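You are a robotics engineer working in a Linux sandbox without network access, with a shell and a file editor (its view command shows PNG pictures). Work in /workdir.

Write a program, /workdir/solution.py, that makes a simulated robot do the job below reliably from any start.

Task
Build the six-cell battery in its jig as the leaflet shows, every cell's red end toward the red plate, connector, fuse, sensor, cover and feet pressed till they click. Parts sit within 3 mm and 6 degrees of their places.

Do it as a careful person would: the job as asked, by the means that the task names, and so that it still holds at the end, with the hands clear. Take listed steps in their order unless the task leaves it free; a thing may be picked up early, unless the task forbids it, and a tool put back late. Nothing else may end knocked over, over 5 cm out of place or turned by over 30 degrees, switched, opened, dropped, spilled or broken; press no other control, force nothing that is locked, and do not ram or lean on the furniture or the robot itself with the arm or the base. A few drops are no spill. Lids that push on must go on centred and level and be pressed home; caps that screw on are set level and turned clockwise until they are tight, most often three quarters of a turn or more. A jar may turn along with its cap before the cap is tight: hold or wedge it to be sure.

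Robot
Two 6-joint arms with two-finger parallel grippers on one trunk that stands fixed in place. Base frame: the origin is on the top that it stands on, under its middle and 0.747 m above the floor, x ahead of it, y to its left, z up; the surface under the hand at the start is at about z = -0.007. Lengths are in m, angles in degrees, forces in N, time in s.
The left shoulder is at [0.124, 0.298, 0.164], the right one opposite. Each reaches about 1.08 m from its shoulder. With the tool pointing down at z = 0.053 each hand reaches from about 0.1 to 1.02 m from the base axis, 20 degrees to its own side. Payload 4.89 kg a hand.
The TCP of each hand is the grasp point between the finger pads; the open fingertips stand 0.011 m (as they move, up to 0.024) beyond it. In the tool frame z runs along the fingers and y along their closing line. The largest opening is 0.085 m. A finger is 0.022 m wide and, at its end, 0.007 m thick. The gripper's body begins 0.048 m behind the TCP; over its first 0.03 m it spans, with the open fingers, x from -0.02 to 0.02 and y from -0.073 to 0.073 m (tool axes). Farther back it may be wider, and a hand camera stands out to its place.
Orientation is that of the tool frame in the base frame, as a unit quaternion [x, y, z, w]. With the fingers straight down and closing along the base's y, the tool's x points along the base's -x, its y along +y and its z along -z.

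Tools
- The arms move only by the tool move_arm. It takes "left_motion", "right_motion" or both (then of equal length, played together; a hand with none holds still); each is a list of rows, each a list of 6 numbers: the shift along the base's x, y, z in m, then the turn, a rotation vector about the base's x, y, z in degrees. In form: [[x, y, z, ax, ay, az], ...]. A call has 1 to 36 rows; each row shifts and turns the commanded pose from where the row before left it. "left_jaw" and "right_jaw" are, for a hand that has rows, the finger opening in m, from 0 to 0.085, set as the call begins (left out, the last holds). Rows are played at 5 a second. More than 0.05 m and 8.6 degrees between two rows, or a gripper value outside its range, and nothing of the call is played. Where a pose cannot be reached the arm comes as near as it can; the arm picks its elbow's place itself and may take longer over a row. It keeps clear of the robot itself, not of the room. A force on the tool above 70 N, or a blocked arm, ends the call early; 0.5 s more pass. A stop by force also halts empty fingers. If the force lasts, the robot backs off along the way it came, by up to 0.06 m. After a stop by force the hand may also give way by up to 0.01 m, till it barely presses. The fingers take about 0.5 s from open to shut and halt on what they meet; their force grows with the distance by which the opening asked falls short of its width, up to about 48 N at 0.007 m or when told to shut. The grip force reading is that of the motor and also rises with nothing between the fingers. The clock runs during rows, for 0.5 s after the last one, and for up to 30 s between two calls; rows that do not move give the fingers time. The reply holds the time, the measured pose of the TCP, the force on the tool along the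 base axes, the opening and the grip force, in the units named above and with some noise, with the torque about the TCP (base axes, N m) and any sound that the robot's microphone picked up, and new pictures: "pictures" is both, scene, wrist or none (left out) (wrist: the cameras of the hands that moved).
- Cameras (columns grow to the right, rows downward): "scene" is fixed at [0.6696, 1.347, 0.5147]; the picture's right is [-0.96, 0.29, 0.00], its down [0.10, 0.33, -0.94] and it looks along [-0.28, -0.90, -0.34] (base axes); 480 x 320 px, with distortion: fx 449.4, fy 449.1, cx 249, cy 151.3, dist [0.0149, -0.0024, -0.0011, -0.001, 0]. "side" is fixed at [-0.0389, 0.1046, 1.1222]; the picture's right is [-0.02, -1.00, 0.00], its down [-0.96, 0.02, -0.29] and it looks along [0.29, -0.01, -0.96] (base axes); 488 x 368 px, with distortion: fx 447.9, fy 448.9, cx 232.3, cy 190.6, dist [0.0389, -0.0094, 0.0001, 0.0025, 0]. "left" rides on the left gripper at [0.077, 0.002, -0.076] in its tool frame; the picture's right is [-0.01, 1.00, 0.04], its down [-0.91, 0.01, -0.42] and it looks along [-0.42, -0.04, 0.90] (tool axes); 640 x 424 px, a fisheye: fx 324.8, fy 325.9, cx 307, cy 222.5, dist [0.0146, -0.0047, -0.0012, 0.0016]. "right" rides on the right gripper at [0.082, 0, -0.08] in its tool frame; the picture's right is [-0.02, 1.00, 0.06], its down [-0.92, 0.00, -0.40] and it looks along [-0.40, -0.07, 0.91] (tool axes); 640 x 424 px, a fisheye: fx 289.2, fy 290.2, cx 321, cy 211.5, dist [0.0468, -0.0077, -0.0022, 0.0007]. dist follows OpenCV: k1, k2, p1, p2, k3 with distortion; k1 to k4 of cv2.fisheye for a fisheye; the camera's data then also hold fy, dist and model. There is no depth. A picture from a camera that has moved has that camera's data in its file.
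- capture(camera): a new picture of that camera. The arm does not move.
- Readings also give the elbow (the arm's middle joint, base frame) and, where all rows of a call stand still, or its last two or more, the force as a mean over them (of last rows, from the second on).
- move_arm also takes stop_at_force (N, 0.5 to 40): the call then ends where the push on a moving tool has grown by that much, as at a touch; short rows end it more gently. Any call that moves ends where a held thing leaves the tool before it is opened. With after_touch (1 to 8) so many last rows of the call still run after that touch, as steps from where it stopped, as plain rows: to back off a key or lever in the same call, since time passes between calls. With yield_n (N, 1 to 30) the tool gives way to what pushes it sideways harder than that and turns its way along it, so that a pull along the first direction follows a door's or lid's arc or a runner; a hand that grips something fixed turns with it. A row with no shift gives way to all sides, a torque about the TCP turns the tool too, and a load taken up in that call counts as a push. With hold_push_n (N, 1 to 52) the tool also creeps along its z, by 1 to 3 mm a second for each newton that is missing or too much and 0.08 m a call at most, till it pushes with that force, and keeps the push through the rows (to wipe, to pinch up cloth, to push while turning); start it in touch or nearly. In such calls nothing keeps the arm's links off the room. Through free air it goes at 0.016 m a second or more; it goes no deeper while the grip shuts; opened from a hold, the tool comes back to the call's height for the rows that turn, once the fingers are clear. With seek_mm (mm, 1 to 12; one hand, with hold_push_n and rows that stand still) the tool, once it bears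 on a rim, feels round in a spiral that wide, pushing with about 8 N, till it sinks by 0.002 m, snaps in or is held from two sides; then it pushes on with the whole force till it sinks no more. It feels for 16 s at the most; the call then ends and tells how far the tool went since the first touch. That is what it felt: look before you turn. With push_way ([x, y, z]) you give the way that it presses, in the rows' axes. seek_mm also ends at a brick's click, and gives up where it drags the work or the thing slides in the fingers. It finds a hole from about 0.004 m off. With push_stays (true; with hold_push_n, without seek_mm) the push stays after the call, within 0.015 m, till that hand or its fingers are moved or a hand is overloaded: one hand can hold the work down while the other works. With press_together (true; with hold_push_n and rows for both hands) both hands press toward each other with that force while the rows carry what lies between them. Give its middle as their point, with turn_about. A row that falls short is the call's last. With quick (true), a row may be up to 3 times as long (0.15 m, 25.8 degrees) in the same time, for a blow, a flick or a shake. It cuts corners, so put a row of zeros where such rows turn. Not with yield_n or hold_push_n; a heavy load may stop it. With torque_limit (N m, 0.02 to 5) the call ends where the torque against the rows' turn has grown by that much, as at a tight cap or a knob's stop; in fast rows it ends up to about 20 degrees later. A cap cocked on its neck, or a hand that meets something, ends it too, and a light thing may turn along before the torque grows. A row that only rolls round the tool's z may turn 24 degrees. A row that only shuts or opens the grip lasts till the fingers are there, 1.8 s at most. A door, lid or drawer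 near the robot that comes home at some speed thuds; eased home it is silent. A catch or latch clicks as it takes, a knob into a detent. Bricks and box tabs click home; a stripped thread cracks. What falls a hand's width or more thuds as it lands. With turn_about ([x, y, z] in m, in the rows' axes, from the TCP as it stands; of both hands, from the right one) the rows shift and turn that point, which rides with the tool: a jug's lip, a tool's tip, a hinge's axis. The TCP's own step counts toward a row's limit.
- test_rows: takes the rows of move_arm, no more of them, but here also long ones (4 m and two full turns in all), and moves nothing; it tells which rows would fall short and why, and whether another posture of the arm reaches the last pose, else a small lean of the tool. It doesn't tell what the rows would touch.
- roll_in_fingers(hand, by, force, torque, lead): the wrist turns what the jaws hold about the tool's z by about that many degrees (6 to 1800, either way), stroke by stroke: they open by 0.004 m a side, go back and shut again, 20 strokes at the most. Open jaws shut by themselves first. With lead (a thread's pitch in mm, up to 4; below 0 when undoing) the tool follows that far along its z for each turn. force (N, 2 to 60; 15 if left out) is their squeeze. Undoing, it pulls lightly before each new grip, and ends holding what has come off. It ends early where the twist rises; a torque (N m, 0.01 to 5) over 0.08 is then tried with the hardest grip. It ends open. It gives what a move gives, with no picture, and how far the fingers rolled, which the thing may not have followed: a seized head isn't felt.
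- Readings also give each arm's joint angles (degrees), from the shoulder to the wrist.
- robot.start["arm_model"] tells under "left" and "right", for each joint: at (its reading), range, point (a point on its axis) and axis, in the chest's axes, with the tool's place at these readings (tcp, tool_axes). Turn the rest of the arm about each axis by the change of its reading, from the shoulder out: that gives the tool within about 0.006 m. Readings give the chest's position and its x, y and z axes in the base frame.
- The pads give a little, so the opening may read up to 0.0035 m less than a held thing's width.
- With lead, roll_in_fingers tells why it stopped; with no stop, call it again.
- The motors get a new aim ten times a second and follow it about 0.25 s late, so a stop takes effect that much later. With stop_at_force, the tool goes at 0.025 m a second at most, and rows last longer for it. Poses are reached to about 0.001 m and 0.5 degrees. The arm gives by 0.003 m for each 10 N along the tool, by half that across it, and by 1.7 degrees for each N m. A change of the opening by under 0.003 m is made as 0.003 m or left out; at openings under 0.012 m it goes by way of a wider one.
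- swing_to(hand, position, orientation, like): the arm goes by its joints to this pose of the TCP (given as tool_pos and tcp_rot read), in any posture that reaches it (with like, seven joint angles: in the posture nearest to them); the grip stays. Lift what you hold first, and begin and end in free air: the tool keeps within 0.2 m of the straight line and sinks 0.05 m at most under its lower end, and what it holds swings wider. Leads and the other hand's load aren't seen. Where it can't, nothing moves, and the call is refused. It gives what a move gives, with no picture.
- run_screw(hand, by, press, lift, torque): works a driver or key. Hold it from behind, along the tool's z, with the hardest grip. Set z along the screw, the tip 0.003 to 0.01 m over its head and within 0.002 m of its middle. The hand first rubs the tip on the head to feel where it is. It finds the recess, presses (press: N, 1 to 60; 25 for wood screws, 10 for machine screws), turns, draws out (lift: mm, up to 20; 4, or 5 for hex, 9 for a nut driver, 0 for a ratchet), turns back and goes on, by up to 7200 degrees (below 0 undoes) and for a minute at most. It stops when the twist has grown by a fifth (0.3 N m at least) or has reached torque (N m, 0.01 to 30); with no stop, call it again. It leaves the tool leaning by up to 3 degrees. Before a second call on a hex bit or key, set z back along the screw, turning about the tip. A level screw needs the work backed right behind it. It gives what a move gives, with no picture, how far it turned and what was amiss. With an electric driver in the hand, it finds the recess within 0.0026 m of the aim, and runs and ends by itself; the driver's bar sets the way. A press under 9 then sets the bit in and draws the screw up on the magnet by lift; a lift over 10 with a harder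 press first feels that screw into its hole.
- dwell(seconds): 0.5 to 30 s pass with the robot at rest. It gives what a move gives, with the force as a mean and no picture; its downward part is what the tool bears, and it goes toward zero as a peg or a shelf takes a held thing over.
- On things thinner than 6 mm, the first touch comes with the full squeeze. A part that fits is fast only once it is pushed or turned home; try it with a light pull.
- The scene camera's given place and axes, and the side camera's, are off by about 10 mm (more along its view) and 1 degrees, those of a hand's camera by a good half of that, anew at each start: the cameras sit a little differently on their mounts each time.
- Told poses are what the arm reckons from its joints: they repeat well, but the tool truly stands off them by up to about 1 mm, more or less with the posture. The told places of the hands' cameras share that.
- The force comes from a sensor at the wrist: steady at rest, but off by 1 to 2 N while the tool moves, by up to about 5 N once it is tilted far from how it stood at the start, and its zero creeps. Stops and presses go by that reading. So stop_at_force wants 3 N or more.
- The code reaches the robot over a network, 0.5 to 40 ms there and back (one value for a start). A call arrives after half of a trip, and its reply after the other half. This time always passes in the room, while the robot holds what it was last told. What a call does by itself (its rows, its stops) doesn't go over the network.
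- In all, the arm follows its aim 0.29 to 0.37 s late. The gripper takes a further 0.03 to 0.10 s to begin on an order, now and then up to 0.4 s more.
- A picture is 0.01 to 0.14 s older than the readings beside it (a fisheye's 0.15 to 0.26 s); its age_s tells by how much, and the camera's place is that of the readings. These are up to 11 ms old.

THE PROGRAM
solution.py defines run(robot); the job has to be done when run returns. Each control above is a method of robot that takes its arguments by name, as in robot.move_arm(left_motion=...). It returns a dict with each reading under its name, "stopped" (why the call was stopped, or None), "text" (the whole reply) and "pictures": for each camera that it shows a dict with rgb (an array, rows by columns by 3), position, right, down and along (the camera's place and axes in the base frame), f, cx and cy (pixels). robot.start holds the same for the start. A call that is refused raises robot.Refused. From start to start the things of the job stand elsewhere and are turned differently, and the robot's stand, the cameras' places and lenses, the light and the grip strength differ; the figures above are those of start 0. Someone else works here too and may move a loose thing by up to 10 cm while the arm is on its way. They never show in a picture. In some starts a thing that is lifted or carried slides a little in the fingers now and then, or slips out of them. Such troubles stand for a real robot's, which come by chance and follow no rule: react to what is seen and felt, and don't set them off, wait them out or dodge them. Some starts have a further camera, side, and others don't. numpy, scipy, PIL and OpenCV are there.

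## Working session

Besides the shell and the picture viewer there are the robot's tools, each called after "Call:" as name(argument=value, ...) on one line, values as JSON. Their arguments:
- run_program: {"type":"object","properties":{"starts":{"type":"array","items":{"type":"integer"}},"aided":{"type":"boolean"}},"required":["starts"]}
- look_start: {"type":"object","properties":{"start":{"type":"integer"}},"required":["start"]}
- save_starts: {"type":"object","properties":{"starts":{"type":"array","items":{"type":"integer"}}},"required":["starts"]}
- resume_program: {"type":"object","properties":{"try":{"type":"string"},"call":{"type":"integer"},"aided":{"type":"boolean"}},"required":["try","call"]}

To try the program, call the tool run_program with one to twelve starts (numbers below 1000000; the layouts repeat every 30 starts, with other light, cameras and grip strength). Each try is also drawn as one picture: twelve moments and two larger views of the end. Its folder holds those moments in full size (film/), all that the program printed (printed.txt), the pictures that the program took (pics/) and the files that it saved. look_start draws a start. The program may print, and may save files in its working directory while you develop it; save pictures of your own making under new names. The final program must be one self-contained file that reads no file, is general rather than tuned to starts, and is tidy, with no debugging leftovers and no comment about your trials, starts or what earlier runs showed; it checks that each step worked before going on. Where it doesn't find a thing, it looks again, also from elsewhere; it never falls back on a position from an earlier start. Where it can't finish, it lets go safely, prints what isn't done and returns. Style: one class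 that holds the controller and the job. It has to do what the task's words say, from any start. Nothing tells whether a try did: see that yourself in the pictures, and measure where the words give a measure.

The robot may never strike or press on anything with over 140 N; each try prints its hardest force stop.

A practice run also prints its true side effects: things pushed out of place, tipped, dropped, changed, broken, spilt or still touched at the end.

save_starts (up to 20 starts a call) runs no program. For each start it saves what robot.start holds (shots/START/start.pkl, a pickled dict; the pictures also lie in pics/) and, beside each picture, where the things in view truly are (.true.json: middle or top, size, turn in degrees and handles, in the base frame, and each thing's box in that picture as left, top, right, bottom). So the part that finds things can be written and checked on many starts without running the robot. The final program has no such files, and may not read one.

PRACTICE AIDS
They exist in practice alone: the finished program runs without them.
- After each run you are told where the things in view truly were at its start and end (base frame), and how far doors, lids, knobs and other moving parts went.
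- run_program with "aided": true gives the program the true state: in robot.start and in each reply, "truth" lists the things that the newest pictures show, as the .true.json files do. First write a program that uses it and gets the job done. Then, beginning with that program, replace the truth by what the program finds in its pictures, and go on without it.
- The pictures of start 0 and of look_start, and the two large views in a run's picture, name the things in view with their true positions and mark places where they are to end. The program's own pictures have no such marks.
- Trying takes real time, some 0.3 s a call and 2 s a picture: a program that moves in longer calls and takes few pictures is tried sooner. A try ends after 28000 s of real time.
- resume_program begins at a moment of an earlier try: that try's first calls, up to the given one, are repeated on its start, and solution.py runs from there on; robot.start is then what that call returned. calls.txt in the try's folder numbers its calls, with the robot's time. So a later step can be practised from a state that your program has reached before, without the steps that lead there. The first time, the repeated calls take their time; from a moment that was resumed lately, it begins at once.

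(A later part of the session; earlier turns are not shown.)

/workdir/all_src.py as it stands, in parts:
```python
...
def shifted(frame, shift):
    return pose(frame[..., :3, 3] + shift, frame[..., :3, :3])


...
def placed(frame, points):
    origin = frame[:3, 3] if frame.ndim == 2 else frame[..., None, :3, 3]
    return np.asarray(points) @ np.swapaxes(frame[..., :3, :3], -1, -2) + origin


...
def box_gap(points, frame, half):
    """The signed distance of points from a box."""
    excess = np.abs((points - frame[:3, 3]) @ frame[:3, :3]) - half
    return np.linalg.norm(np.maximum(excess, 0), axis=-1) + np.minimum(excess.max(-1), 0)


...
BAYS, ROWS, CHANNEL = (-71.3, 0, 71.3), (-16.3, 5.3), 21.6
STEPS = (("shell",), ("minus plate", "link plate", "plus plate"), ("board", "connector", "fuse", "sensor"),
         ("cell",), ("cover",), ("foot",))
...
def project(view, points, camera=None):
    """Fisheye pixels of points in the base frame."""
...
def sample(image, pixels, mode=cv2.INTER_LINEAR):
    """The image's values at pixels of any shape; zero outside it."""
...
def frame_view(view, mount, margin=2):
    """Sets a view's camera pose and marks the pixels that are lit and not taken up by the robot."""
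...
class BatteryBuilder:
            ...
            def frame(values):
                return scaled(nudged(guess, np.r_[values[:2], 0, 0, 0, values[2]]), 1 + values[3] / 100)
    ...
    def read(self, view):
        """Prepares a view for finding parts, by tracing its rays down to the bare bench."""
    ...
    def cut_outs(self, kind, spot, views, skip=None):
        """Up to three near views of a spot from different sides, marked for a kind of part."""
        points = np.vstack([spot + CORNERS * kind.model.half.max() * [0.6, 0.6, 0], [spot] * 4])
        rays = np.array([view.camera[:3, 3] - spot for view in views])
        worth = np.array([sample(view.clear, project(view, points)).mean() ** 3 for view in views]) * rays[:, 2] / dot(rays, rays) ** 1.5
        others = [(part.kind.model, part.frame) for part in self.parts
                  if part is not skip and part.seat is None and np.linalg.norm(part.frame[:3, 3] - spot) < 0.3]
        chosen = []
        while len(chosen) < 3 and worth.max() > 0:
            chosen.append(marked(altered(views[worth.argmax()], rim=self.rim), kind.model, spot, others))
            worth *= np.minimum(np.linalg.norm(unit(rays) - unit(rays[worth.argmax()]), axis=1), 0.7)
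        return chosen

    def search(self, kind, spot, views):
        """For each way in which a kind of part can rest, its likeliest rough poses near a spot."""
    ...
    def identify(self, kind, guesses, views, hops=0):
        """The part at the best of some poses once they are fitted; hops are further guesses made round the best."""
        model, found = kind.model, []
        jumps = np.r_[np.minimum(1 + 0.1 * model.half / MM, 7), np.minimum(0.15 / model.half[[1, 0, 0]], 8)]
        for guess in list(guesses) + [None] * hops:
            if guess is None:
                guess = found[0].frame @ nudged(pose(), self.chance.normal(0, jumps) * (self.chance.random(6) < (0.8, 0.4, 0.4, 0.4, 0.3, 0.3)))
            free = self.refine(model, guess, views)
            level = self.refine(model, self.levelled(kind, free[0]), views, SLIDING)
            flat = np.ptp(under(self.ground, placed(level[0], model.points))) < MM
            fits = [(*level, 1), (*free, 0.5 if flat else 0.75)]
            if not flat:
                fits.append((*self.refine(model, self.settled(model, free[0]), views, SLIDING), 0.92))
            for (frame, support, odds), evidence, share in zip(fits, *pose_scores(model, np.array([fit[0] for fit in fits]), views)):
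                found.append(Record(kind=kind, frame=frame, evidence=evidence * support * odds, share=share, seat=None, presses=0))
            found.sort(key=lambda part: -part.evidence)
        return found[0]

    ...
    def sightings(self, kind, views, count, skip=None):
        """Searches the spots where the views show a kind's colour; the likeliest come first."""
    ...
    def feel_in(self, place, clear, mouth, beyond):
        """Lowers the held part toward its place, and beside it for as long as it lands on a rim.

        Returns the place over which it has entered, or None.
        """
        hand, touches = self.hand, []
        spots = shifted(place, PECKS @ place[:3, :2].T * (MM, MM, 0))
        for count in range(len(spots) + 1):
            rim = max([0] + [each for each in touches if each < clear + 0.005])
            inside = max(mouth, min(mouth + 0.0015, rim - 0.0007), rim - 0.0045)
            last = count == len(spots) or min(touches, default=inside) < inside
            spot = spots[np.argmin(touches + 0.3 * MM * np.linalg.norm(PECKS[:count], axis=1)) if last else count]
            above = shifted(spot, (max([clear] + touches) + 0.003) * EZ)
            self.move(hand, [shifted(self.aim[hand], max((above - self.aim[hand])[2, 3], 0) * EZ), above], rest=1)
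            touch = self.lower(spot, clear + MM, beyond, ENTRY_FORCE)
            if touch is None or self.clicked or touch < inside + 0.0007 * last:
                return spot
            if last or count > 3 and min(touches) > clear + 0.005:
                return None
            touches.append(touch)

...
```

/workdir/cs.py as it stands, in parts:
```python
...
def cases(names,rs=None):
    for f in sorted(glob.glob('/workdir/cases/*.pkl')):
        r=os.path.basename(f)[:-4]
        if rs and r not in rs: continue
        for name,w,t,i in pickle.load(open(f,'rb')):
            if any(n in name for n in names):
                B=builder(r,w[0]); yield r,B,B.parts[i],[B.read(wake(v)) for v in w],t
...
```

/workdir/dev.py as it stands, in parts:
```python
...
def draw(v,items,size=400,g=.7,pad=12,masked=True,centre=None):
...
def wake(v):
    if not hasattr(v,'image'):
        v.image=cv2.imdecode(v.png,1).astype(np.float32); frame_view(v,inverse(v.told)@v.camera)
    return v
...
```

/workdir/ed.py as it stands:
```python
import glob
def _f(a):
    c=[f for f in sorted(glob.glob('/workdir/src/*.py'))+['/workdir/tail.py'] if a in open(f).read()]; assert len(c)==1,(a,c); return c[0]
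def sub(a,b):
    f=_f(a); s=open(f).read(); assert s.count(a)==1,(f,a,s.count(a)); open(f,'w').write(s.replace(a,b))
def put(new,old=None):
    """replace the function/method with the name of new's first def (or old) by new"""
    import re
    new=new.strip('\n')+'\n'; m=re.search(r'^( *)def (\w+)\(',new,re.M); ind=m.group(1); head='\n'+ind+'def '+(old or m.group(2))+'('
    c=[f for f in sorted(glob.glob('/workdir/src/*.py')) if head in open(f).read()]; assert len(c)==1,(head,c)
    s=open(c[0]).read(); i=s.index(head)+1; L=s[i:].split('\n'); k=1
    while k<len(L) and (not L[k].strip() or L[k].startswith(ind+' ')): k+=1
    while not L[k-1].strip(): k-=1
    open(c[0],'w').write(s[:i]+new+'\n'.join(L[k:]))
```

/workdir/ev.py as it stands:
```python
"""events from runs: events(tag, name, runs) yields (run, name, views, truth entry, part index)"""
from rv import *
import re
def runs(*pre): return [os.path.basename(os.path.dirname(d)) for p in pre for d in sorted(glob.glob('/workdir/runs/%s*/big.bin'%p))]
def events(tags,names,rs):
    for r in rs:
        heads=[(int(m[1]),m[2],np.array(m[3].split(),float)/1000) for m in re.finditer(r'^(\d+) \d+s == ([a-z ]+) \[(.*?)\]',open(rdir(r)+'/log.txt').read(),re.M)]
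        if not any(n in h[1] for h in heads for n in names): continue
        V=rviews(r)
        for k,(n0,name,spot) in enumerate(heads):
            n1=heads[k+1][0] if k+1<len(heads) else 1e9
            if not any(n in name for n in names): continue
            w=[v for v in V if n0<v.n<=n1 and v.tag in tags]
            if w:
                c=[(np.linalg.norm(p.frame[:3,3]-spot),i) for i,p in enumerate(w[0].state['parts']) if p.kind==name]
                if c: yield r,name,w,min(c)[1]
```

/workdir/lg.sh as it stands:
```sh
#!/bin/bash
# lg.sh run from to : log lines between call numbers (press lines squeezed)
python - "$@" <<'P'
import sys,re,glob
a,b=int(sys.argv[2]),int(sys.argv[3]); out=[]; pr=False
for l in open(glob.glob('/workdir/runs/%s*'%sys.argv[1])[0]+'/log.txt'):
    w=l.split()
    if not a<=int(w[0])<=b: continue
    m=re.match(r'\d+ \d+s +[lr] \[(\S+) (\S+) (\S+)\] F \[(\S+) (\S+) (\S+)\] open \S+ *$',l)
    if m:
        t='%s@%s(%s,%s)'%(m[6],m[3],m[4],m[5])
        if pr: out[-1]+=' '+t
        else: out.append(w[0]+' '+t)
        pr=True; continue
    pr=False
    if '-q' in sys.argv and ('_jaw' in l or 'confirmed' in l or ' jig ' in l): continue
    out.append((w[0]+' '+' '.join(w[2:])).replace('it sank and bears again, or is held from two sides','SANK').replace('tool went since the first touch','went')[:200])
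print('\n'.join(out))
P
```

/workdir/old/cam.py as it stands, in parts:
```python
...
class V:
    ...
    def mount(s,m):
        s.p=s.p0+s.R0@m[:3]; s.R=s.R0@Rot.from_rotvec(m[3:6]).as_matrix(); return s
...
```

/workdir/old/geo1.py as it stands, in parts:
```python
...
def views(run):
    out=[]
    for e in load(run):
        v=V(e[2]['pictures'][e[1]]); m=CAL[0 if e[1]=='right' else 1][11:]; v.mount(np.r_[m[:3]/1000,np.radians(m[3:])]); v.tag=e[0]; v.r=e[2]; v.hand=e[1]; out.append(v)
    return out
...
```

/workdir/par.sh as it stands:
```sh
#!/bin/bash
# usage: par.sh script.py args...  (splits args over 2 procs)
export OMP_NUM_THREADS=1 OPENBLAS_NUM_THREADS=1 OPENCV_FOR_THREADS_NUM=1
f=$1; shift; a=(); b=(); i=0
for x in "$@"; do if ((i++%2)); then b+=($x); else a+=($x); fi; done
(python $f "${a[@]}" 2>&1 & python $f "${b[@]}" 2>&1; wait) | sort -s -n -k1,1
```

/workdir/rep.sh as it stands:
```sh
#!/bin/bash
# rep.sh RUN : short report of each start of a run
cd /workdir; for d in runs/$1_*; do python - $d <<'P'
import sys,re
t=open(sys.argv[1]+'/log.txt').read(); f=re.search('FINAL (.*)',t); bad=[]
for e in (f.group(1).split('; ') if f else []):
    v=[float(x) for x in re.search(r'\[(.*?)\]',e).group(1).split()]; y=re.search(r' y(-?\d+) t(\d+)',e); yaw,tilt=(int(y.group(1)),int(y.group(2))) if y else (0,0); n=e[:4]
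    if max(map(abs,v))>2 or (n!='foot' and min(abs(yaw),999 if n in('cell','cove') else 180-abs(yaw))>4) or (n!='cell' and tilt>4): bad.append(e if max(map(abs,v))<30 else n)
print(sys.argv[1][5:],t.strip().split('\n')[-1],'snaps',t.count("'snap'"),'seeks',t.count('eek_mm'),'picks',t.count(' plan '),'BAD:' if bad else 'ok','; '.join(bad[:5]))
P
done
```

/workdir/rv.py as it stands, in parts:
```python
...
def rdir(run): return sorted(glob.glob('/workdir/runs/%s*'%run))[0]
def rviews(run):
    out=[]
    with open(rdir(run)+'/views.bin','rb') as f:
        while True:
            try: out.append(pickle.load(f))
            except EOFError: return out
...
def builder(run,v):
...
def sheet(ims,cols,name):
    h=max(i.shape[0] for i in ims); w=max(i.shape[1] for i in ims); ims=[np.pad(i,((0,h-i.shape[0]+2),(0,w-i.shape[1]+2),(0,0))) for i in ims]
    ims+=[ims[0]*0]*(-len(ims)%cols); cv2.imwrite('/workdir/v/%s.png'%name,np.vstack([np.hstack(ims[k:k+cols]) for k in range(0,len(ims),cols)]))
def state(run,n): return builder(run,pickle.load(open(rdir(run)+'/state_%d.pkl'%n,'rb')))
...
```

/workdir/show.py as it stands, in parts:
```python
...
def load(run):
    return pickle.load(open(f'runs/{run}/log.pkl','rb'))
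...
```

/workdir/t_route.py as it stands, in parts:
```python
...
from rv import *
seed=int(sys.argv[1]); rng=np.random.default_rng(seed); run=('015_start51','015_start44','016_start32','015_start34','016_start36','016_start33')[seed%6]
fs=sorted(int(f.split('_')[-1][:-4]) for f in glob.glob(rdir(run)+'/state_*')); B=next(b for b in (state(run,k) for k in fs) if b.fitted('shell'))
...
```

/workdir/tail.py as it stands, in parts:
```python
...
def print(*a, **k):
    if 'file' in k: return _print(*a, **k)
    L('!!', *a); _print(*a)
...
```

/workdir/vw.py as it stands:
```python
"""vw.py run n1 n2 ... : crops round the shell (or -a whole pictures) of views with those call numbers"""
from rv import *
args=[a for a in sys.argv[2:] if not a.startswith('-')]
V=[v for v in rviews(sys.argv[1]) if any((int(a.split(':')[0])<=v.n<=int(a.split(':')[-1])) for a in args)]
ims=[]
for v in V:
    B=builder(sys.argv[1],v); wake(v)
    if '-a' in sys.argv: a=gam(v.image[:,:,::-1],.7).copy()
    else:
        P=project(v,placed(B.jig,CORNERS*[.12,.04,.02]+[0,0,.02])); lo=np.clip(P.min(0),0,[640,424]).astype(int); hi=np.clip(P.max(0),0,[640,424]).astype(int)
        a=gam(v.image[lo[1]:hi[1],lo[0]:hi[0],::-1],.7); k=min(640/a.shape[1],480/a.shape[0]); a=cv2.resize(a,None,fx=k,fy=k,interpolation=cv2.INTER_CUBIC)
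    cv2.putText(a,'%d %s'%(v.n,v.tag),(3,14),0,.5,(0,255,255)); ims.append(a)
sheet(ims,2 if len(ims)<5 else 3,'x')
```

```bash
cd /workdir; ./rep.sh 017; dmesg 2>/dev/null | tail -2 | cut -c1-220; ./lg.sh 017_start52 120 330 -q | cut -c1-200 | head -60
```

```text
017_start45 1119 1264s done wall 1380 cpu 185 snaps 6 seeks 0 picks 23 BAD: foot [0.1 0.2 15.4] y30 t0
017_start46 1048 1196s done wall 1316 cpu 173 snaps 6 seeks 0 picks 23 ok 
017_start50 1016 1178s done wall 1302 cpu 177 snaps 6 seeks 0 picks 22 ok 
017_start52 967 1191s done wall 1323 cpu 266 snaps 0 seeks 0 picks 8 BAD: minus [6.1 0.6 4.4] y1 t67; link; link; plus; boar
017_start53 1333 1573s done wall 1656 cpu 242 snaps 6 seeks 0 picks 31 ok 
017_start54 600 819s done wall 915 cpu 180 snaps 0 seeks 0 picks 3 BAD: link; plus; boar; conn; fuse
017_start55 1039 1192s done wall 1283 cpu 186 snaps 6 seeks 0 picks 21 ok 
017_start56  snaps 0 seeks 0 picks 0 ok 
128 lower 0.9 err [-0.1 0 0.9]
132 == minus plate [314.2 493.1 14.2] wall 429
141 examined up [0 0 1] est-true [-294.7 241.1 7.2] yaw -154 tilt 0
141 plan left seat 0 w 5/17 tilt 0>0 tip [0 0 2.2] [341.5 156.2 20.8]
148 lower None err [-0.3 -0.2 0.3]
158 load [-8.3 -0.2 -1.2 -0.1 0 0.2] sup None est-true [-278.3 -96 40.6] yaw -86 tilt 0
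162 lower 11.3 err [0 -1.7 11.3]
166 lower 11.4 err [-0.2 -1.7 11.4]
170 lower 11.4 err [0.3 -1.8 11.4]
174 lower 11.3 err [-0.3 -0.9 11.3]
178 lower 17.1 err [-0.2 -0.9 17.1]
182 lower 11.5 err [-0.1 -1.8 11.5]
184 6@59.3(-3,-6) 13@59(-2,-9)
195 lower None err [-0.4 -0.1 -4.1]
199 !! minus plate: the minus plate isn't home in its seat
202 == minus plate [341.9 156 20.8] wall 495
218 stock MISSING ['minus plate']
218 !! minus plate: the minus plate wasn't where it had been seen
263 stock minus [609 253] 0.46 MISSING []
263 == minus plate [609.7 253.8 8.2] wall 558
275 examined up [0 0 1] est-true [-0.5 -0.4 -0.5] yaw -90 tilt 0
275 plan left seat None w 43/55 tilt 15>15 tip [0 -2.6 -1.9] [194.7 84.3 8.2]
282 lower None err [-0.2 0.2 0.2]
288 load [0.1 -0 -0.2 -0 -1.6 0] sup None est-true [-0.3 -1 -0.1] yaw -89 tilt 0
290 lower -1.3 err [0.1 0.3 -1.3]
293 == minus plate [194.7 84.3 8.2] wall 596
302 examined up [0 0 1] est-true [-0.6 -0.9 1.2] yaw 90 tilt 0
302 plan left seat 0 w 5/17 tilt 0>0 tip [0 0 2.2] [341.9 156 20.8]
309 lower None err [0.1 -0.4 0.3]
318 load [0.2 -0.1 0.5 0 -0.3 -0.1] sup None est-true [-0.6 -0 0] yaw 90 tilt 2
322 lower 15.0 err [0.5 -0.4 15]
326 lower 15.1 err [0.9 0.2 15.1]
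330 lower 15.2 err [0.6 -0.1 15.2]
```

```bash
cd /workdir && grep stock runs/017_start52/log.txt | head -1 | cut -c1-600; cat > t1.py <<'E'
from rv import *
run='017_start52'; V=rviews(run); ims=[]
for v in V:
    if 132<v.n<=146 or 263<v.n<=280:
        B=builder(run,v); p=[p for p in B.parts if 'minus' in p.kind.name][0]; ims.append(draw(wake(v),[],280,g=1,centre=(p.kind.model,p.frame),pad=25))
sheet(ims,4,'x')
E
python t1.py
```

```text
75 70s stock cover [452 181] 0.82; shell [488 394] 0.62; cell [229 -337] 0.67; cell [283 -447] 0.67; cell [339 -232] 0.55; cell [378 -418] 0.62; cell [53 -178] 0.65; cell [266 -255] 0.56; plus [175 296] 0.38; fuse [439 -105] 0.76; senso [388 -350] 0.59; conne [344 -344] 0.36; foot [456 24] 0.53; foot [133 28] 0.52; minus [314 493] 0.25; link [483 302] 0.28; link [330 309] 0.25; board [483 -321] 0.18 MISSING []
```

View /workdir/v/x.png

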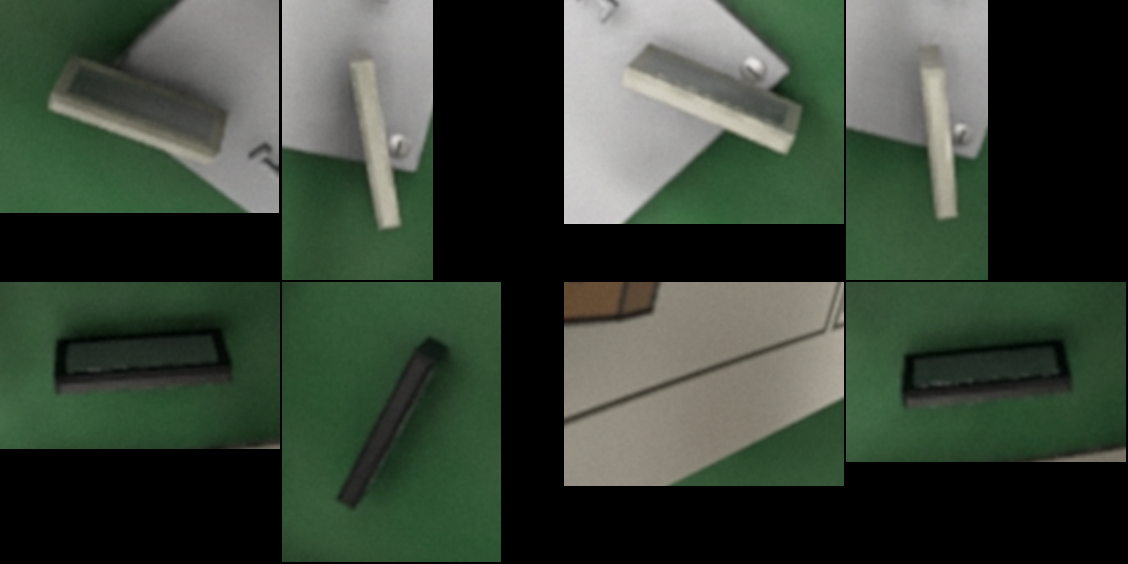

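```bash
cd /workdir && python mkcases.py 017 | tr '\n' ' '; cat cs.py; cat > t_kind.py <<'E'
from cs import *
half=int(sys.argv[1]); NE=['minus plate','link plate','board','connector','foot']
rs=[os.path.basename(f)[:-4] for f in sorted(glob.glob('cases/01[67]*.pkl'))][half::2]; out=[]
for r,B,p,w,t in cases(NE,rs):
    if p.seat is not None or (not t and 'start52' not in r and p.kind.name!='foot'): continue
    row={}
    for n in NE:
        k=B.kinds[n]; vs=B.cut_outs(k,p.frame[:3,3],w,p)
        f=B.identify(k,B.search(k,p.frame[:3,3],vs)+[p.frame]*(k is p.kind),vs,6); row[n]=(f.share,f.evidence)
    out.append((r,w[0].n,p.kind.name,bool(t),row))
pickle.dump(out,open('cases/kind%d.bin'%half,'wb'))
E
timeout 570 ./par.sh t_kind.py 0 1; cat > t1.py <<'E'
import pickle,numpy as np
O=sum([pickle.load(open('cases/kind%d.bin'%h,'rb')) for h in (0,1)],[]); NE=list(O[0][4])
for a in NE:
    R=[o[4] for o in O if o[2]==a and (o[3] or a=='foot' and o[4][a][0]>.12)]
    print(a,len(R),'own',np.percentile([r[a][0] for r in R],[0,10,50]).round(2),*['| %s sh %.2f ev %.2f'%(b[:5],max(r[b][0] for r in R),max(r[b][1]/r[a][1] for r in R)) for b in NE if b!=a])
for o in O:
    if not o[3] and '52' in o[0]: print(o[:3],*['%s %.2f/%.0f'%(b[:4],*o[4][b]) for b in NE])
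E
python t1.py
```

```text
017_start45 23 017_start46 23 017_start50 22 017_start52 20 017_start53 26 017_start54 4 017_start55 22 from rv import *
def cases(names,rs=None):
    for f in sorted(glob.glob('/workdir/cases/*.pkl')):
        r=os.path.basename(f)[:-4]
        if rs and r not in rs: continue
        for name,w,t,i in pickle.load(open(f,'rb')):
            if any(n in name for n in names):
                B=builder(r,w[0]); yield r,B,B.parts[i],[B.read(wake(v)) for v in w],t
def tframe(t):
    """candidate true frames"""
    R=turn(EZ,t['yaw']+90*('plate' in t['name']))
    return [pose(t['centre'],R@turn(a,s*t['tilt'])) for a in (EX,EY) for s in (1,-1)]
Traceback (most recent call last):
  File "/workdir/t_kind.py", line 9, in <module>
    f=B.identify(k,B.search(k,p.frame[:3,3],vs)+[p.frame]*(k is p.kind),vs,6); row[n]=(f.share,f.evidence)
  File "/workdir/all_src.py", line 1327, in identify
    free = self.refine(model, guess, views)
  File "/workdir/all_src.py", line 1341, in refine
    step, support = fit_edges(lambda values: [(view, view.camera, model, nudged(frame, values), blockers) for view in views],
                    ~~~~~~~~~^^^^^^^^^^^^^^^^^^^^^^^^^^^^^^^^^^^^^^^^^^^^^^^^^^^^^^^^^^^^^^^^^^^^^^^^^^^^^^^^^^^^^^^^^^^^^^^^
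  File "/workdir/all_src.py", line 687, in fit_edges
    miss, strength = misses(values, found), np.concatenate([each[2] for each in found])
                     ~~~~~~^^^^^^^^^^^^^^^
  File "/workdir/all_src.py", line 682, in misses
    return np.concatenate([dot(unit(placed(inverse(camera) @ frame, middles)), planes) * view.focal[0]
           ~~~~~~~~~~~~~~^^^^^^^^^^^^^^^^^^^^^^^^^^^^^^^^^^^^^^^^^^^^^^^^^^^^^^^^^^^^^^^^^^^^^^^^^^^^^
ValueError: need at least one array to concatenateTraceback (most recent call last):
  File "/workdir/t1.py", line 2, in <module>
    O=sum([pickle.load(open('cases/kind%d.bin'%h,'rb')) for h in (0,1)],[]); NE=list(O[0][4])
                       ~~~~^^^^^^^^^^^^^^^^^^^^^^^^^^^
FileNotFoundError: [Errno 2] No such file or directory: 'cases/kind1.bin'
```

```bash
cd /workdir && cat > t2.py <<'E'
from ed import *
sub("        while len(chosen) < 3 and worth.max() > 0:","        while not chosen or len(chosen) < 3 and worth.max() > 0:")
E
python t2.py; timeout 570 ./par.sh t_kind.py 1 2>&1 | grep -v "^ " | head; python t1.py
```

```text
Traceback (most recent call last):
IndexError: list index out of range
minus plate 15 own [0.09 0.33 0.47] | link  sh 0.31 ev 0.55 | board sh 0.06 ev 0.18 | conne sh -0.29 ev -0.06 | foot sh 0.17 ev 0.07
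link plate 31 own [0.11 0.41 0.51] | minus sh 0.37 ev 0.83 | board sh 0.06 ev 0.24 | conne sh 0.10 ev 0.11 | foot sh 0.18 ev 0.16
board 11 own [0.32 0.33 0.38] | minus sh 0.25 ev 0.18 | link  sh 0.31 ev 0.18 | conne sh -0.18 ev -0.03 | foot sh 0.03 ev 0.01
connector 27 own [0.57 0.63 0.77] | minus sh 0.18 ev 0.17 | link  sh 0.24 ev 0.21 | board sh -0.11 ev -0.02 | foot sh -0.05 ev -0.01
foot 20 own [0.14 0.14 0.43] | minus sh 0.17 ev 0.59 | link  sh 0.26 ev 0.87 | board sh -0.00 ev -0.01 | conne sh -0.28 ev -0.10
('017_start52', 135, 'minus plate') minu 0.12/64 link 0.37/246 boar -0.08/-33 conn -0.25/-28 foot 0.10/16
('017_start52', 206, 'minus plate') minu -0.09/-16 link 0.18/117 boar -0.17/-40 conn -0.34/-42 foot -0.04/-3
('017_start52', 391, 'minus plate') minu 0.29/126 link 0.14/56 boar 0.07/51 conn -0.18/-14 foot 0.16/23
('017_start52', 430, 'minus plate') minu -0.32/-52 link -0.21/-32 boar -0.26/-102 conn -0.53/-46 foot -0.29/-16
('017_start52', 448, 'minus plate') minu 0.12/53 link 0.15/33 boar -0.01/-2 conn 0.02/2 foot 0.05/4
('017_start52', 545, 'minus plate') minu 0.16/69 link 0.15/48 boar 0.03/15 conn 0.15/14 foot 0.07/5
('017_start52', 590, 'minus plate') minu -0.48/-24 link -0.38/-30 boar -0.23/-56 conn -0.54/-10 foot -0.48/-6
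('017_start52', 653, 'minus plate') minu 0.25/90 link 0.15/52 boar 0.04/26 conn -0.01/-0 foot 0.19/24
('017_start52', 753, 'minus plate') minu -0.06/-11 link -0.27/-35 boar -0.25/-54 conn -0.56/-61 foot -0.10/-7
('017_start52', 817, 'minus plate') minu 0.00/0 link 0.00/0 boar 0.01/1 conn 0.00/0 foot 0.00/0
('017_start52', 869, 'minus plate') minu 0.11/23 link 0.11/22 boar 0.06/28 conn 0.09/7 foot 0.06/7
('017_start52', 887, 'minus plate') minu -0.06/-11 link -0.06/-17 boar -0.22/-57 conn -0.42/-48 foot -0.16/-15
```

```bash
cd /workdir && ./lg.sh 017_start52 330 700 -q | awk '{ if ($2=="lower") {printf "%s ", $3} else print }'| cut -c1-150 | head -50; python vw.py 017_start52 391:397 430:440
```

```text
15.2 11.7 14.7 13.0 15.2 9.9 354 14@58.7(-1,2)
None 367 !! minus plate: the minus plate isn't home in its seat
370 == minus plate [342.3 156.1 20.8] wall 660
385 stock minus [354 -218] 0.43 MISSING []
385 !! minus plate: the minus plate wasn't where it had been seen
388 == minus plate [354.3 -218.1 15.4] wall 682
397 examined up [0 1 0] est-true [6.4 -372.4 -17.3] yaw 25 tilt 67
397 == cell [339.8 -232 14.8] wall 691
406 examined up [-0 -0 1] est-true [-0.2 0.1 -0.2] yaw 1 tilt 0
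406 plan right seat None w 70/82 tilt 0>0 tip [0 0 -2] [196 94.1 8.8]
None 422 load [-0.4 -0.1 0.4 -0.1 -0.1 0.1] sup None est-true [-0 -1 -0.1] yaw -0 tilt 1
-0.9 427 == minus plate [347.4 -221.4 7.7] wall 725
442 stock minus [61 -186] 0.39 MISSING []
442 !! minus plate: the minus plate wasn't where it had been seen
445 == minus plate [61.3 -186.4 8.2] wall 745
454 examined up [0 1 -0] est-true [-288.2 -330.5 -23.3] yaw -28 tilt 67
454 == cell [53.7 -178 8.8] wall 756
463 examined up [-0 0 1] est-true [-0.3 0 0.8] yaw 0 tilt 0
463 plan right seat None w 70/82 tilt 15>15 tip [0 -0.5 -2] [188.9 -34.7 8.8]
None 476 load [-1 -0.1 1.2 0 -0 -0] sup None est-true [0.7 -0.8 0.2] yaw -0 tilt 1
-1.1 481 == minus plate [52.8 -179.5 1.7] wall 789
496 stock MISSING ['minus plate']
496 !! minus plate: the minus plate wasn't where it had been seen
541 stock minus [301 -444] 0.22 MISSING []
541 == minus plate [301.6 -444.5 13.2] wall 851
554 examined up [0 1 0] est-true [-53.9 -597 -23.3] yaw -35 tilt 67
554 == cell [283.9 -447.9 11.8] wall 870
563 examined up [-0.1 0 1] est-true [0.1 -0.1 1.3] yaw 0 tilt 6
563 plan right seat None w 70/82 tilt 16>15 tip [0 -0.5 -2] [446.1 -38.6 8.8]
None 579 load [-0.6 -0.1 3.9 0 -0.1 -0.1] sup None est-true [0.7 -0.8 0.3] yaw 0 tilt 0
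-0.8 584 == minus plate [287.1 -446 1.7] wall 911
605 stock MISSING ['minus plate']
605 !! minus plate: the minus plate wasn't where it had been seen
650 stock minus [217 -327] 0.14 MISSING []
650 == minus plate [217.1 -328 11.6] wall 976
659 examined up [0 1 0.2] est-true [-123 -477.8 -13.1] yaw 112 tilt 67
659 == cell [229.3 -337.9 14.8] wall 990
668 examined up [0 0 1] est-true [0.7 0 -0.2] yaw -1 tilt 0
668 plan left seat None w 70/82 tilt 1>0 tip [0 0 1.5] [217.4 31.4 8.8]
None 684 load [-0.3 -0.1 0.8 0 0.1 -0] sup None est-true [-0.1 -0.7 -0.3] yaw 0 tilt 0
-1.4 689 == minus plate [218 -326.8 11.9] wall 1026Traceback (most recent call last):
  File "/workdir/vw.py", line 11, in <module>
    a=gam(v.image[lo[1]:hi[1],lo[0]:hi[0],::-1],.7); k=min(640/a.shape[1],480/a.shape[0]); a=cv2.resize(a,None,fx=k,fy=k,interpolation=cv2.INTER_CUBIC)
                                                                          ~~~^~~~~~~~~~~
ZeroDivisionError: division by zero
```

View /workdir/v/x.png

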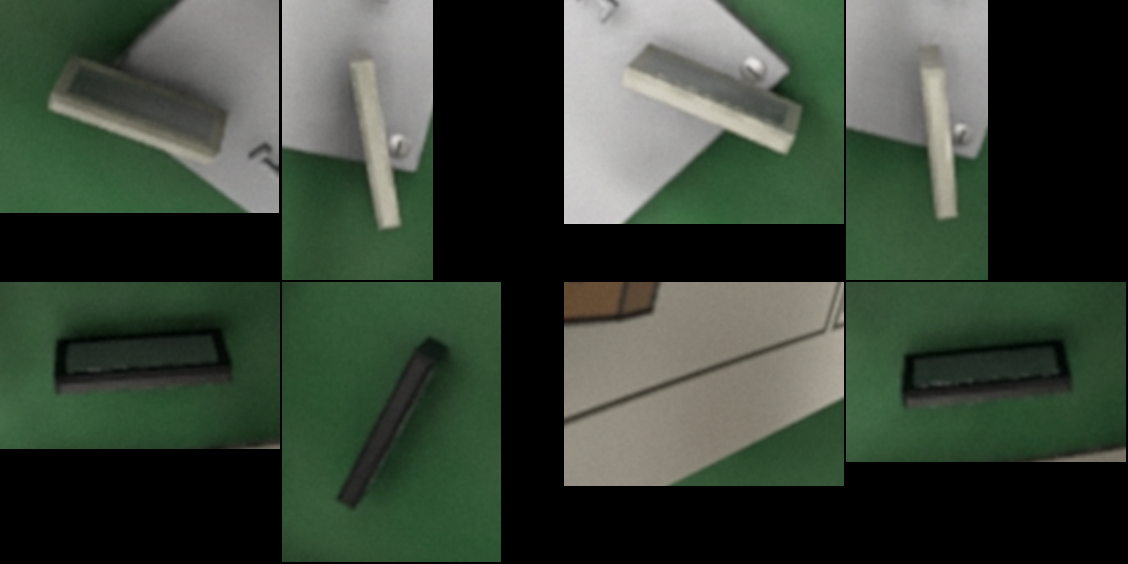

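```bash
cd /workdir && cat > t1.py <<'E'
from rv import *
run='017_start52'; V=[wake(v) for v in rviews(run) if 370<v.n<=385]; B=builder(run,V[0]); p=[p for p in B.parts if 'minus' in p.kind.name][0]; k=p.kind
vs=B.cut_outs(k,p.frame[:3,3],[B.read(v) for v in V[:3]],p); f=B.identify(k,B.search(k,p.frame[:3,3],vs),vs,14); print(f.share,f.evidence,f.frame.round(3))
sheet([draw(v,it,330,g=.7,centre=(k.model,p.frame),pad=45) for it in ([],[(k.model,f.frame)]) for v in V[:3]],3,'x')
E
python t1.py
```

```text
0.08885650728428218 57.1761783181351 [[ 0.99  0.04 -0.12  0.34]
 [-0.13  0.4  -0.91  0.15]
 [ 0.01  0.92  0.4   0.03]
 [ 0.    0.    0.    1.  ]]
```

View /workdir/v/x.png

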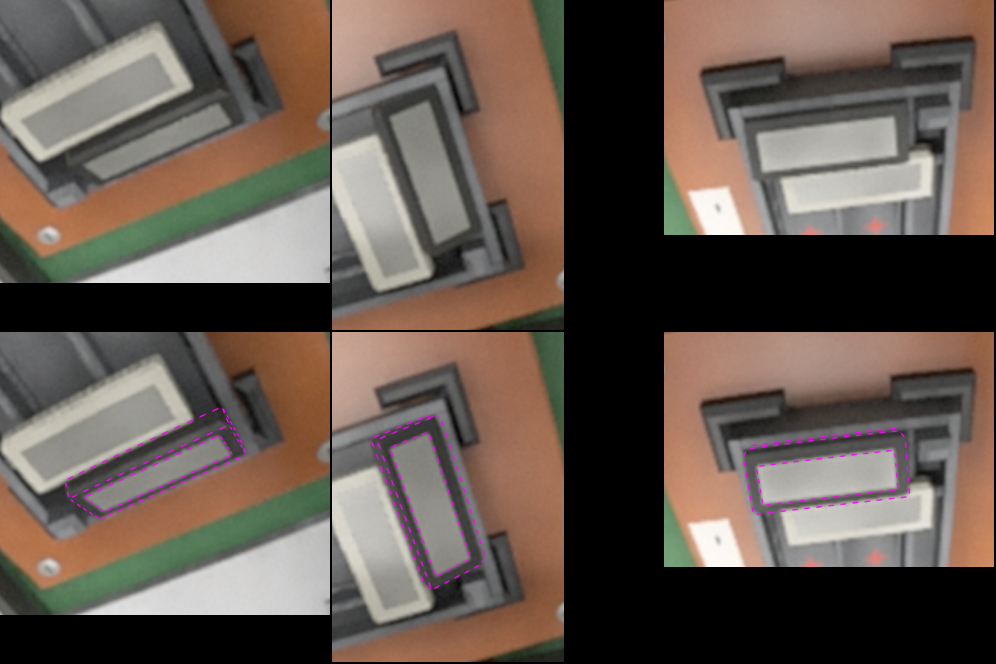

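```bash
cd /workdir && cat > t2.py <<'E'
from ed import *
sub("evidence=evidence * support * odds, share=share, seat=None","evidence=evidence * support * odds, share=share, support=support, seat=None")
sub("min(mouth + 0.0015, rim - 0.0007), rim - 0.0045)","min(mouth + 0.0015, rim - 0.0007), min(mouth + 0.004, rim - 0.0045))")
E
python t2.py; cat > t_sup.py <<'E'
from cs import *
half=int(sys.argv[1]); rs=[os.path.basename(f)[:-4] for f in sorted(glob.glob('cases/01[67]*.pkl'))][half::2]; out=[]
for r,B,p,w,t in cases([''],rs):
    if p.seat is not None: continue
    k=p.kind; vs=B.cut_outs(k,p.frame[:3,3],w,p); f=B.identify(k,B.search(k,p.frame[:3,3],vs)+[p.frame],vs,10)
    out.append((r[:3]+r[-2:],w[0].n,k.name,bool(t),f.share,f.support))
pickle.dump(out,open('cases/sup%d.bin'%half,'wb'))
E
timeout 570 ./par.sh t_sup.py 0 1; cat > t1.py <<'E'
import pickle,numpy as np
O=sum([pickle.load(open('cases/sup%d.bin'%h,'rb')) for h in (0,1)],[])
for a in sorted({o[2] for o in O}):
    R=np.array([o[4:] for o in O if o[2]==a and (o[3] or a=='foot' and o[4]>.3)])
    print(a,len(R),np.percentile(R,[0,10,50],axis=0).T.round(2).tolist(),'| no truth:',*['%.2f/%.2f'%o[4:] for o in O if o[2]==a and not o[3] and o[4]<.4])
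print([o for o in O if o[3] and o[4]<.25 or o[2]=='foot' and o[4]<.3])
E
python t1.py | sed 's/np.float64//g; s/\(\.[0-9][0-9]\)[0-9]*/\1/g'
```

```text
board 11 [[0.32, 0.32, 0.38], [0.59, 0.63, 0.71]] | no truth: 0.02/0.22 0.03/0.50 0.01/0.25 -0.02/0.20 -0.03/0.23
cell 70 [[0.56, 0.59, 0.7], [0.49, 0.68, 0.77]] | no truth:
connector 27 [[0.57, 0.63, 0.78], [0.58, 0.66, 0.74]] | no truth:
cover 10 [[0.78, 0.79, 0.84], [0.61, 0.74, 0.86]] | no truth:
foot 17 [[0.32, 0.38, 0.45], [0.47, 0.5, 0.64]] | no truth: 0.14/0.71 -0.21/0.22 -0.32/0.01 0.15/0.74 0.14/0.57
fuse 27 [[0.49, 0.66, 0.78], [0.53, 0.63, 0.73]] | no truth: -0.58/0.16 -0.48/0.25
link plate 31 [[0.12, 0.41, 0.51], [0.49, 0.51, 0.61]] | no truth:
minus plate 15 [[0.09, 0.33, 0.47], [0.53, 0.56, 0.65]] | no truth: 0.12/0.45 -0.09/0.24 0.30/0.47 -0.33/0.24 0.12/0.68 0.16/0.62 -0.48/0.07 0.25/0.44 -0.06/0.34 0.00/0.22 0.11/0.36 -0.04/0.41
plus plate 13 [[0.4, 0.56, 0.63], [0.51, 0.63, 0.71]] | no truth:
sensor 22 [[0.68, 0.7, 0.75], [0.57, 0.6, 0.73]] | no truth:
shell 15 [[0.55, 0.63, 0.7], [0.49, 0.55, 0.69]] | no truth:
[('01634', 919, 'foot', False, (0.14), (0.71)), ('01648', 1485, 'foot', False, (-0.21), (0.21)), ('01755', 890, 'foot', False, (-0.31), (0.00)), ('01755', 954, 'foot', False, (0.14), (0.73)), ('01755', 997, 'foot', False, (0.14), (0.57)), ('01636', 252, 'link plate', True, (0.12), (0.71)), ('01752', 373, 'minus plate', True, (0.08), (0.64))]
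```

```bash
cd /workdir && cat > t1.py <<'E'
from cs import *
ims=[]
for r,B,p,w,t in cases(['foot','link'],['016_start34','017_start55','016_start36']):
    if w[0].n not in (919,954,997,252): continue
    k=p.kind; vs=B.cut_outs(k,p.frame[:3,3],w,p); f=B.identify(k,B.search(k,p.frame[:3,3],vs)+[p.frame],vs,10)
    for v in w:
        ims.append(draw(v,[],180,g=1,centre=(k.model,f.frame),pad=20)); px=project(v,placed(f.frame,k.crown[None])); print(r,v.n,sample(v.shades,px),sample(v.odd,px),sample(v.image,px),f.frame[2])
sheet(ims,6,'x')
E
python t1.py
```

```text
016_start34 919 [[129.03   0.02   0.69]] [0.] [[134.47 132.17 131.47]] [-0.   -0.    1.    0.01]
016_start34 922 [[149.95   0.01   0.62]] [0.] [[128.18 125.56 125.62]] [-0.   -0.    1.    0.01]
016_start34 925 [[140.95   0.01   0.62]] [0.] [[122.06 119.12 119.12]] [-0.   -0.    1.    0.01]
016_start36 252 [[45.2   0.1   0.65]] [0.02] [[167.88 181.57 164.05]] [ 0.2  -0.04  0.98  0.02]
016_start36 255 [[55.    0.11  0.88]] [0.54] [[218.39 233.61 212.27]] [ 0.2  -0.04  0.98  0.02]
016_start36 258 [[35.47  0.1   0.71]] [0.12] [[201.03 211.56 195.22]] [ 0.2  -0.04  0.98  0.02]
017_start55 954 [[38.95  0.05  0.85]] [0.] [[149.75 163.75 170.69]] [-0.02 -0.02  1.    0.01]
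017_start55 960 [[74.81  0.05  0.75]] [0.] [[139.42 156.49 168.12]] [-0.02 -0.02  1.    0.01]
017_start55 963 [[71.91  0.05  0.58]] [0.] [[111.12 125.09 134.  ]] [-0.02 -0.02  1.    0.01]
017_start55 997 [[71.48  0.04  0.59]] [0.] [[108.   121.   130.04]] [-0.   -0.    1.    0.01]
017_start55 1000 [[70.6   0.04  0.62]] [0.] [[116.08 130.   140.  ]] [-0.   -0.    1.    0.01]
017_start55 1003 [[74.52  0.04  0.64]] [0.] [[127.02 142.38 152.92]] [-0.   -0.    1.    0.01]
```

View /workdir/v/x.png

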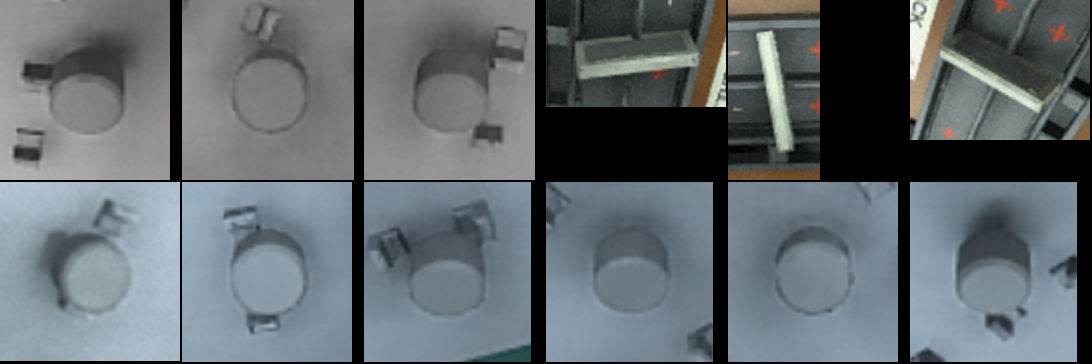

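```bash
cd /workdir && cat > sv.py <<'E'
from rv import *
import re
NAMES={'battery shell':'shell','battery cover':'cover','battery cell':'cell','protection board':'board','battery connector':'connector','thermal fuse':'fuse','heat sensor':'sensor','rubber foot':'foot'}
def survey(run):
    """builder after bearings, read survey views, truth list (name, centre)"""
    W=[]
    with open(rdir(run)+'/views.bin','rb') as f:
        while True:
            v=pickle.load(f)
            if v.tag not in ('sweep','get_bearings'): break
            W.append(v)
    n=min(int(f.split('_')[-1][:-4]) for f in glob.glob(rdir(run)+'/state_*')); B=state(run,n)
    T=[(NAMES.get(t['name'],t['name']),np.array(t['centre'])) for v in W for t in v.truth]
    log=open(rdir(run)+'/log.txt').read()
    for m in re.finditer(r'== foot \[(.*?)\].*\n.*examined',log): T.append(('foot',np.array(m[1].split(),float)/1000))
    for v in W: wake(v); v.told=shifted(v.told,B.offset[v.hand]); v.tool=shifted(v.tool,B.offset[v.hand]); frame_view(v,B.mount[v.hand]); B.read(v)
    return B,W,T
def real(p,T): return any(n==p.kind.name and np.linalg.norm(c-p.frame[:3,3])<.011 for n,c in T)
def allruns(pat='01[3-9]'): return [d[5:] for d in sorted(glob.glob('runs/%s*'%pat)) if glob.glob(d+'/state_*')]
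E
cat > t_cand.py <<'E'
from sv import *
half=int(sys.argv[1]); out=[]
for run in allruns('01[5-7]')[half::2]:
    B,W,T=survey(run); good=[p for p in B.parts if real(p,T)]
    for n in ('minus plate','link plate','board','connector','foot'):
        B.parts=[p for p in good if p.kind.name!=n]
        for rank,p in enumerate(B.sightings(B.kinds[n],W,9)):
            ins=max(np.mean(box_gap(placed(p.frame,p.kind.model.points),q.frame,q.kind.model.half)<0) for q in B.parts)
            out.append((run,n,real(p,T),p.share,p.support,p.evidence,rank,ins,min(np.linalg.norm(c-p.frame[:3,3]) for m,c in T+[(n,np.ones(3))] if m==n)))
    pickle.dump(out,open('cases/cand%d.bin'%half,'wb'))
E
timeout 575 ./par.sh t_cand.py 0 1
```

```text
(no output)
```

```bash
cd /workdir && cat > t1.py <<'E'
import pickle,numpy as np,cv2
O=sum([pickle.load(open('cases/cand%d.bin'%h,'rb')) for h in (0,1)],[]); print(len({o[0] for o in O})); ims=[]
for n in ('minus plate','link plate','board','connector','foot'):
    a=np.full((260,330,3),255,np.uint8); cv2.putText(a,n,(5,15),0,.5,(0,0,0))
    for s in (0,.12,.33): cv2.line(a,(int(100+s*300),0),(int(100+s*300),260),(200,200,200))
    cv2.line(a,(0,130),(330,130),(200,200,200))
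    for o in O:
        if o[1]==n and (o[2] or o[8]>.04): cv2.circle(a,(int(100+o[3]*300),int(260-o[4]*260)),3,(0,160,0) if o[2] else (255,120,0) if o[7]>.1 else (0,0,255),-1 if o[2] else 1)
    ims.append(a); print(n,'true inside max',max(o[7] for o in O if o[1]==n and o[2]),'ranks',np.bincount([o[6] for o in O if o[1]==n and o[2]]))
cv2.imwrite('v/x.png',np.vstack([np.hstack(ims[:3]),np.hstack(ims[3:]+[ims[0]*0])]))
E
python t1.py
```

```text
21
minus plate true inside max 0.0 ranks [19  1  2]
link plate true inside max 0.0 ranks [19 12  8  2  1]
board true inside max 0.0 ranks [17  8  2]
connector true inside max 0.0 ranks [21]
foot true inside max 0.0 ranks [15 15  1  0  0  1]
```

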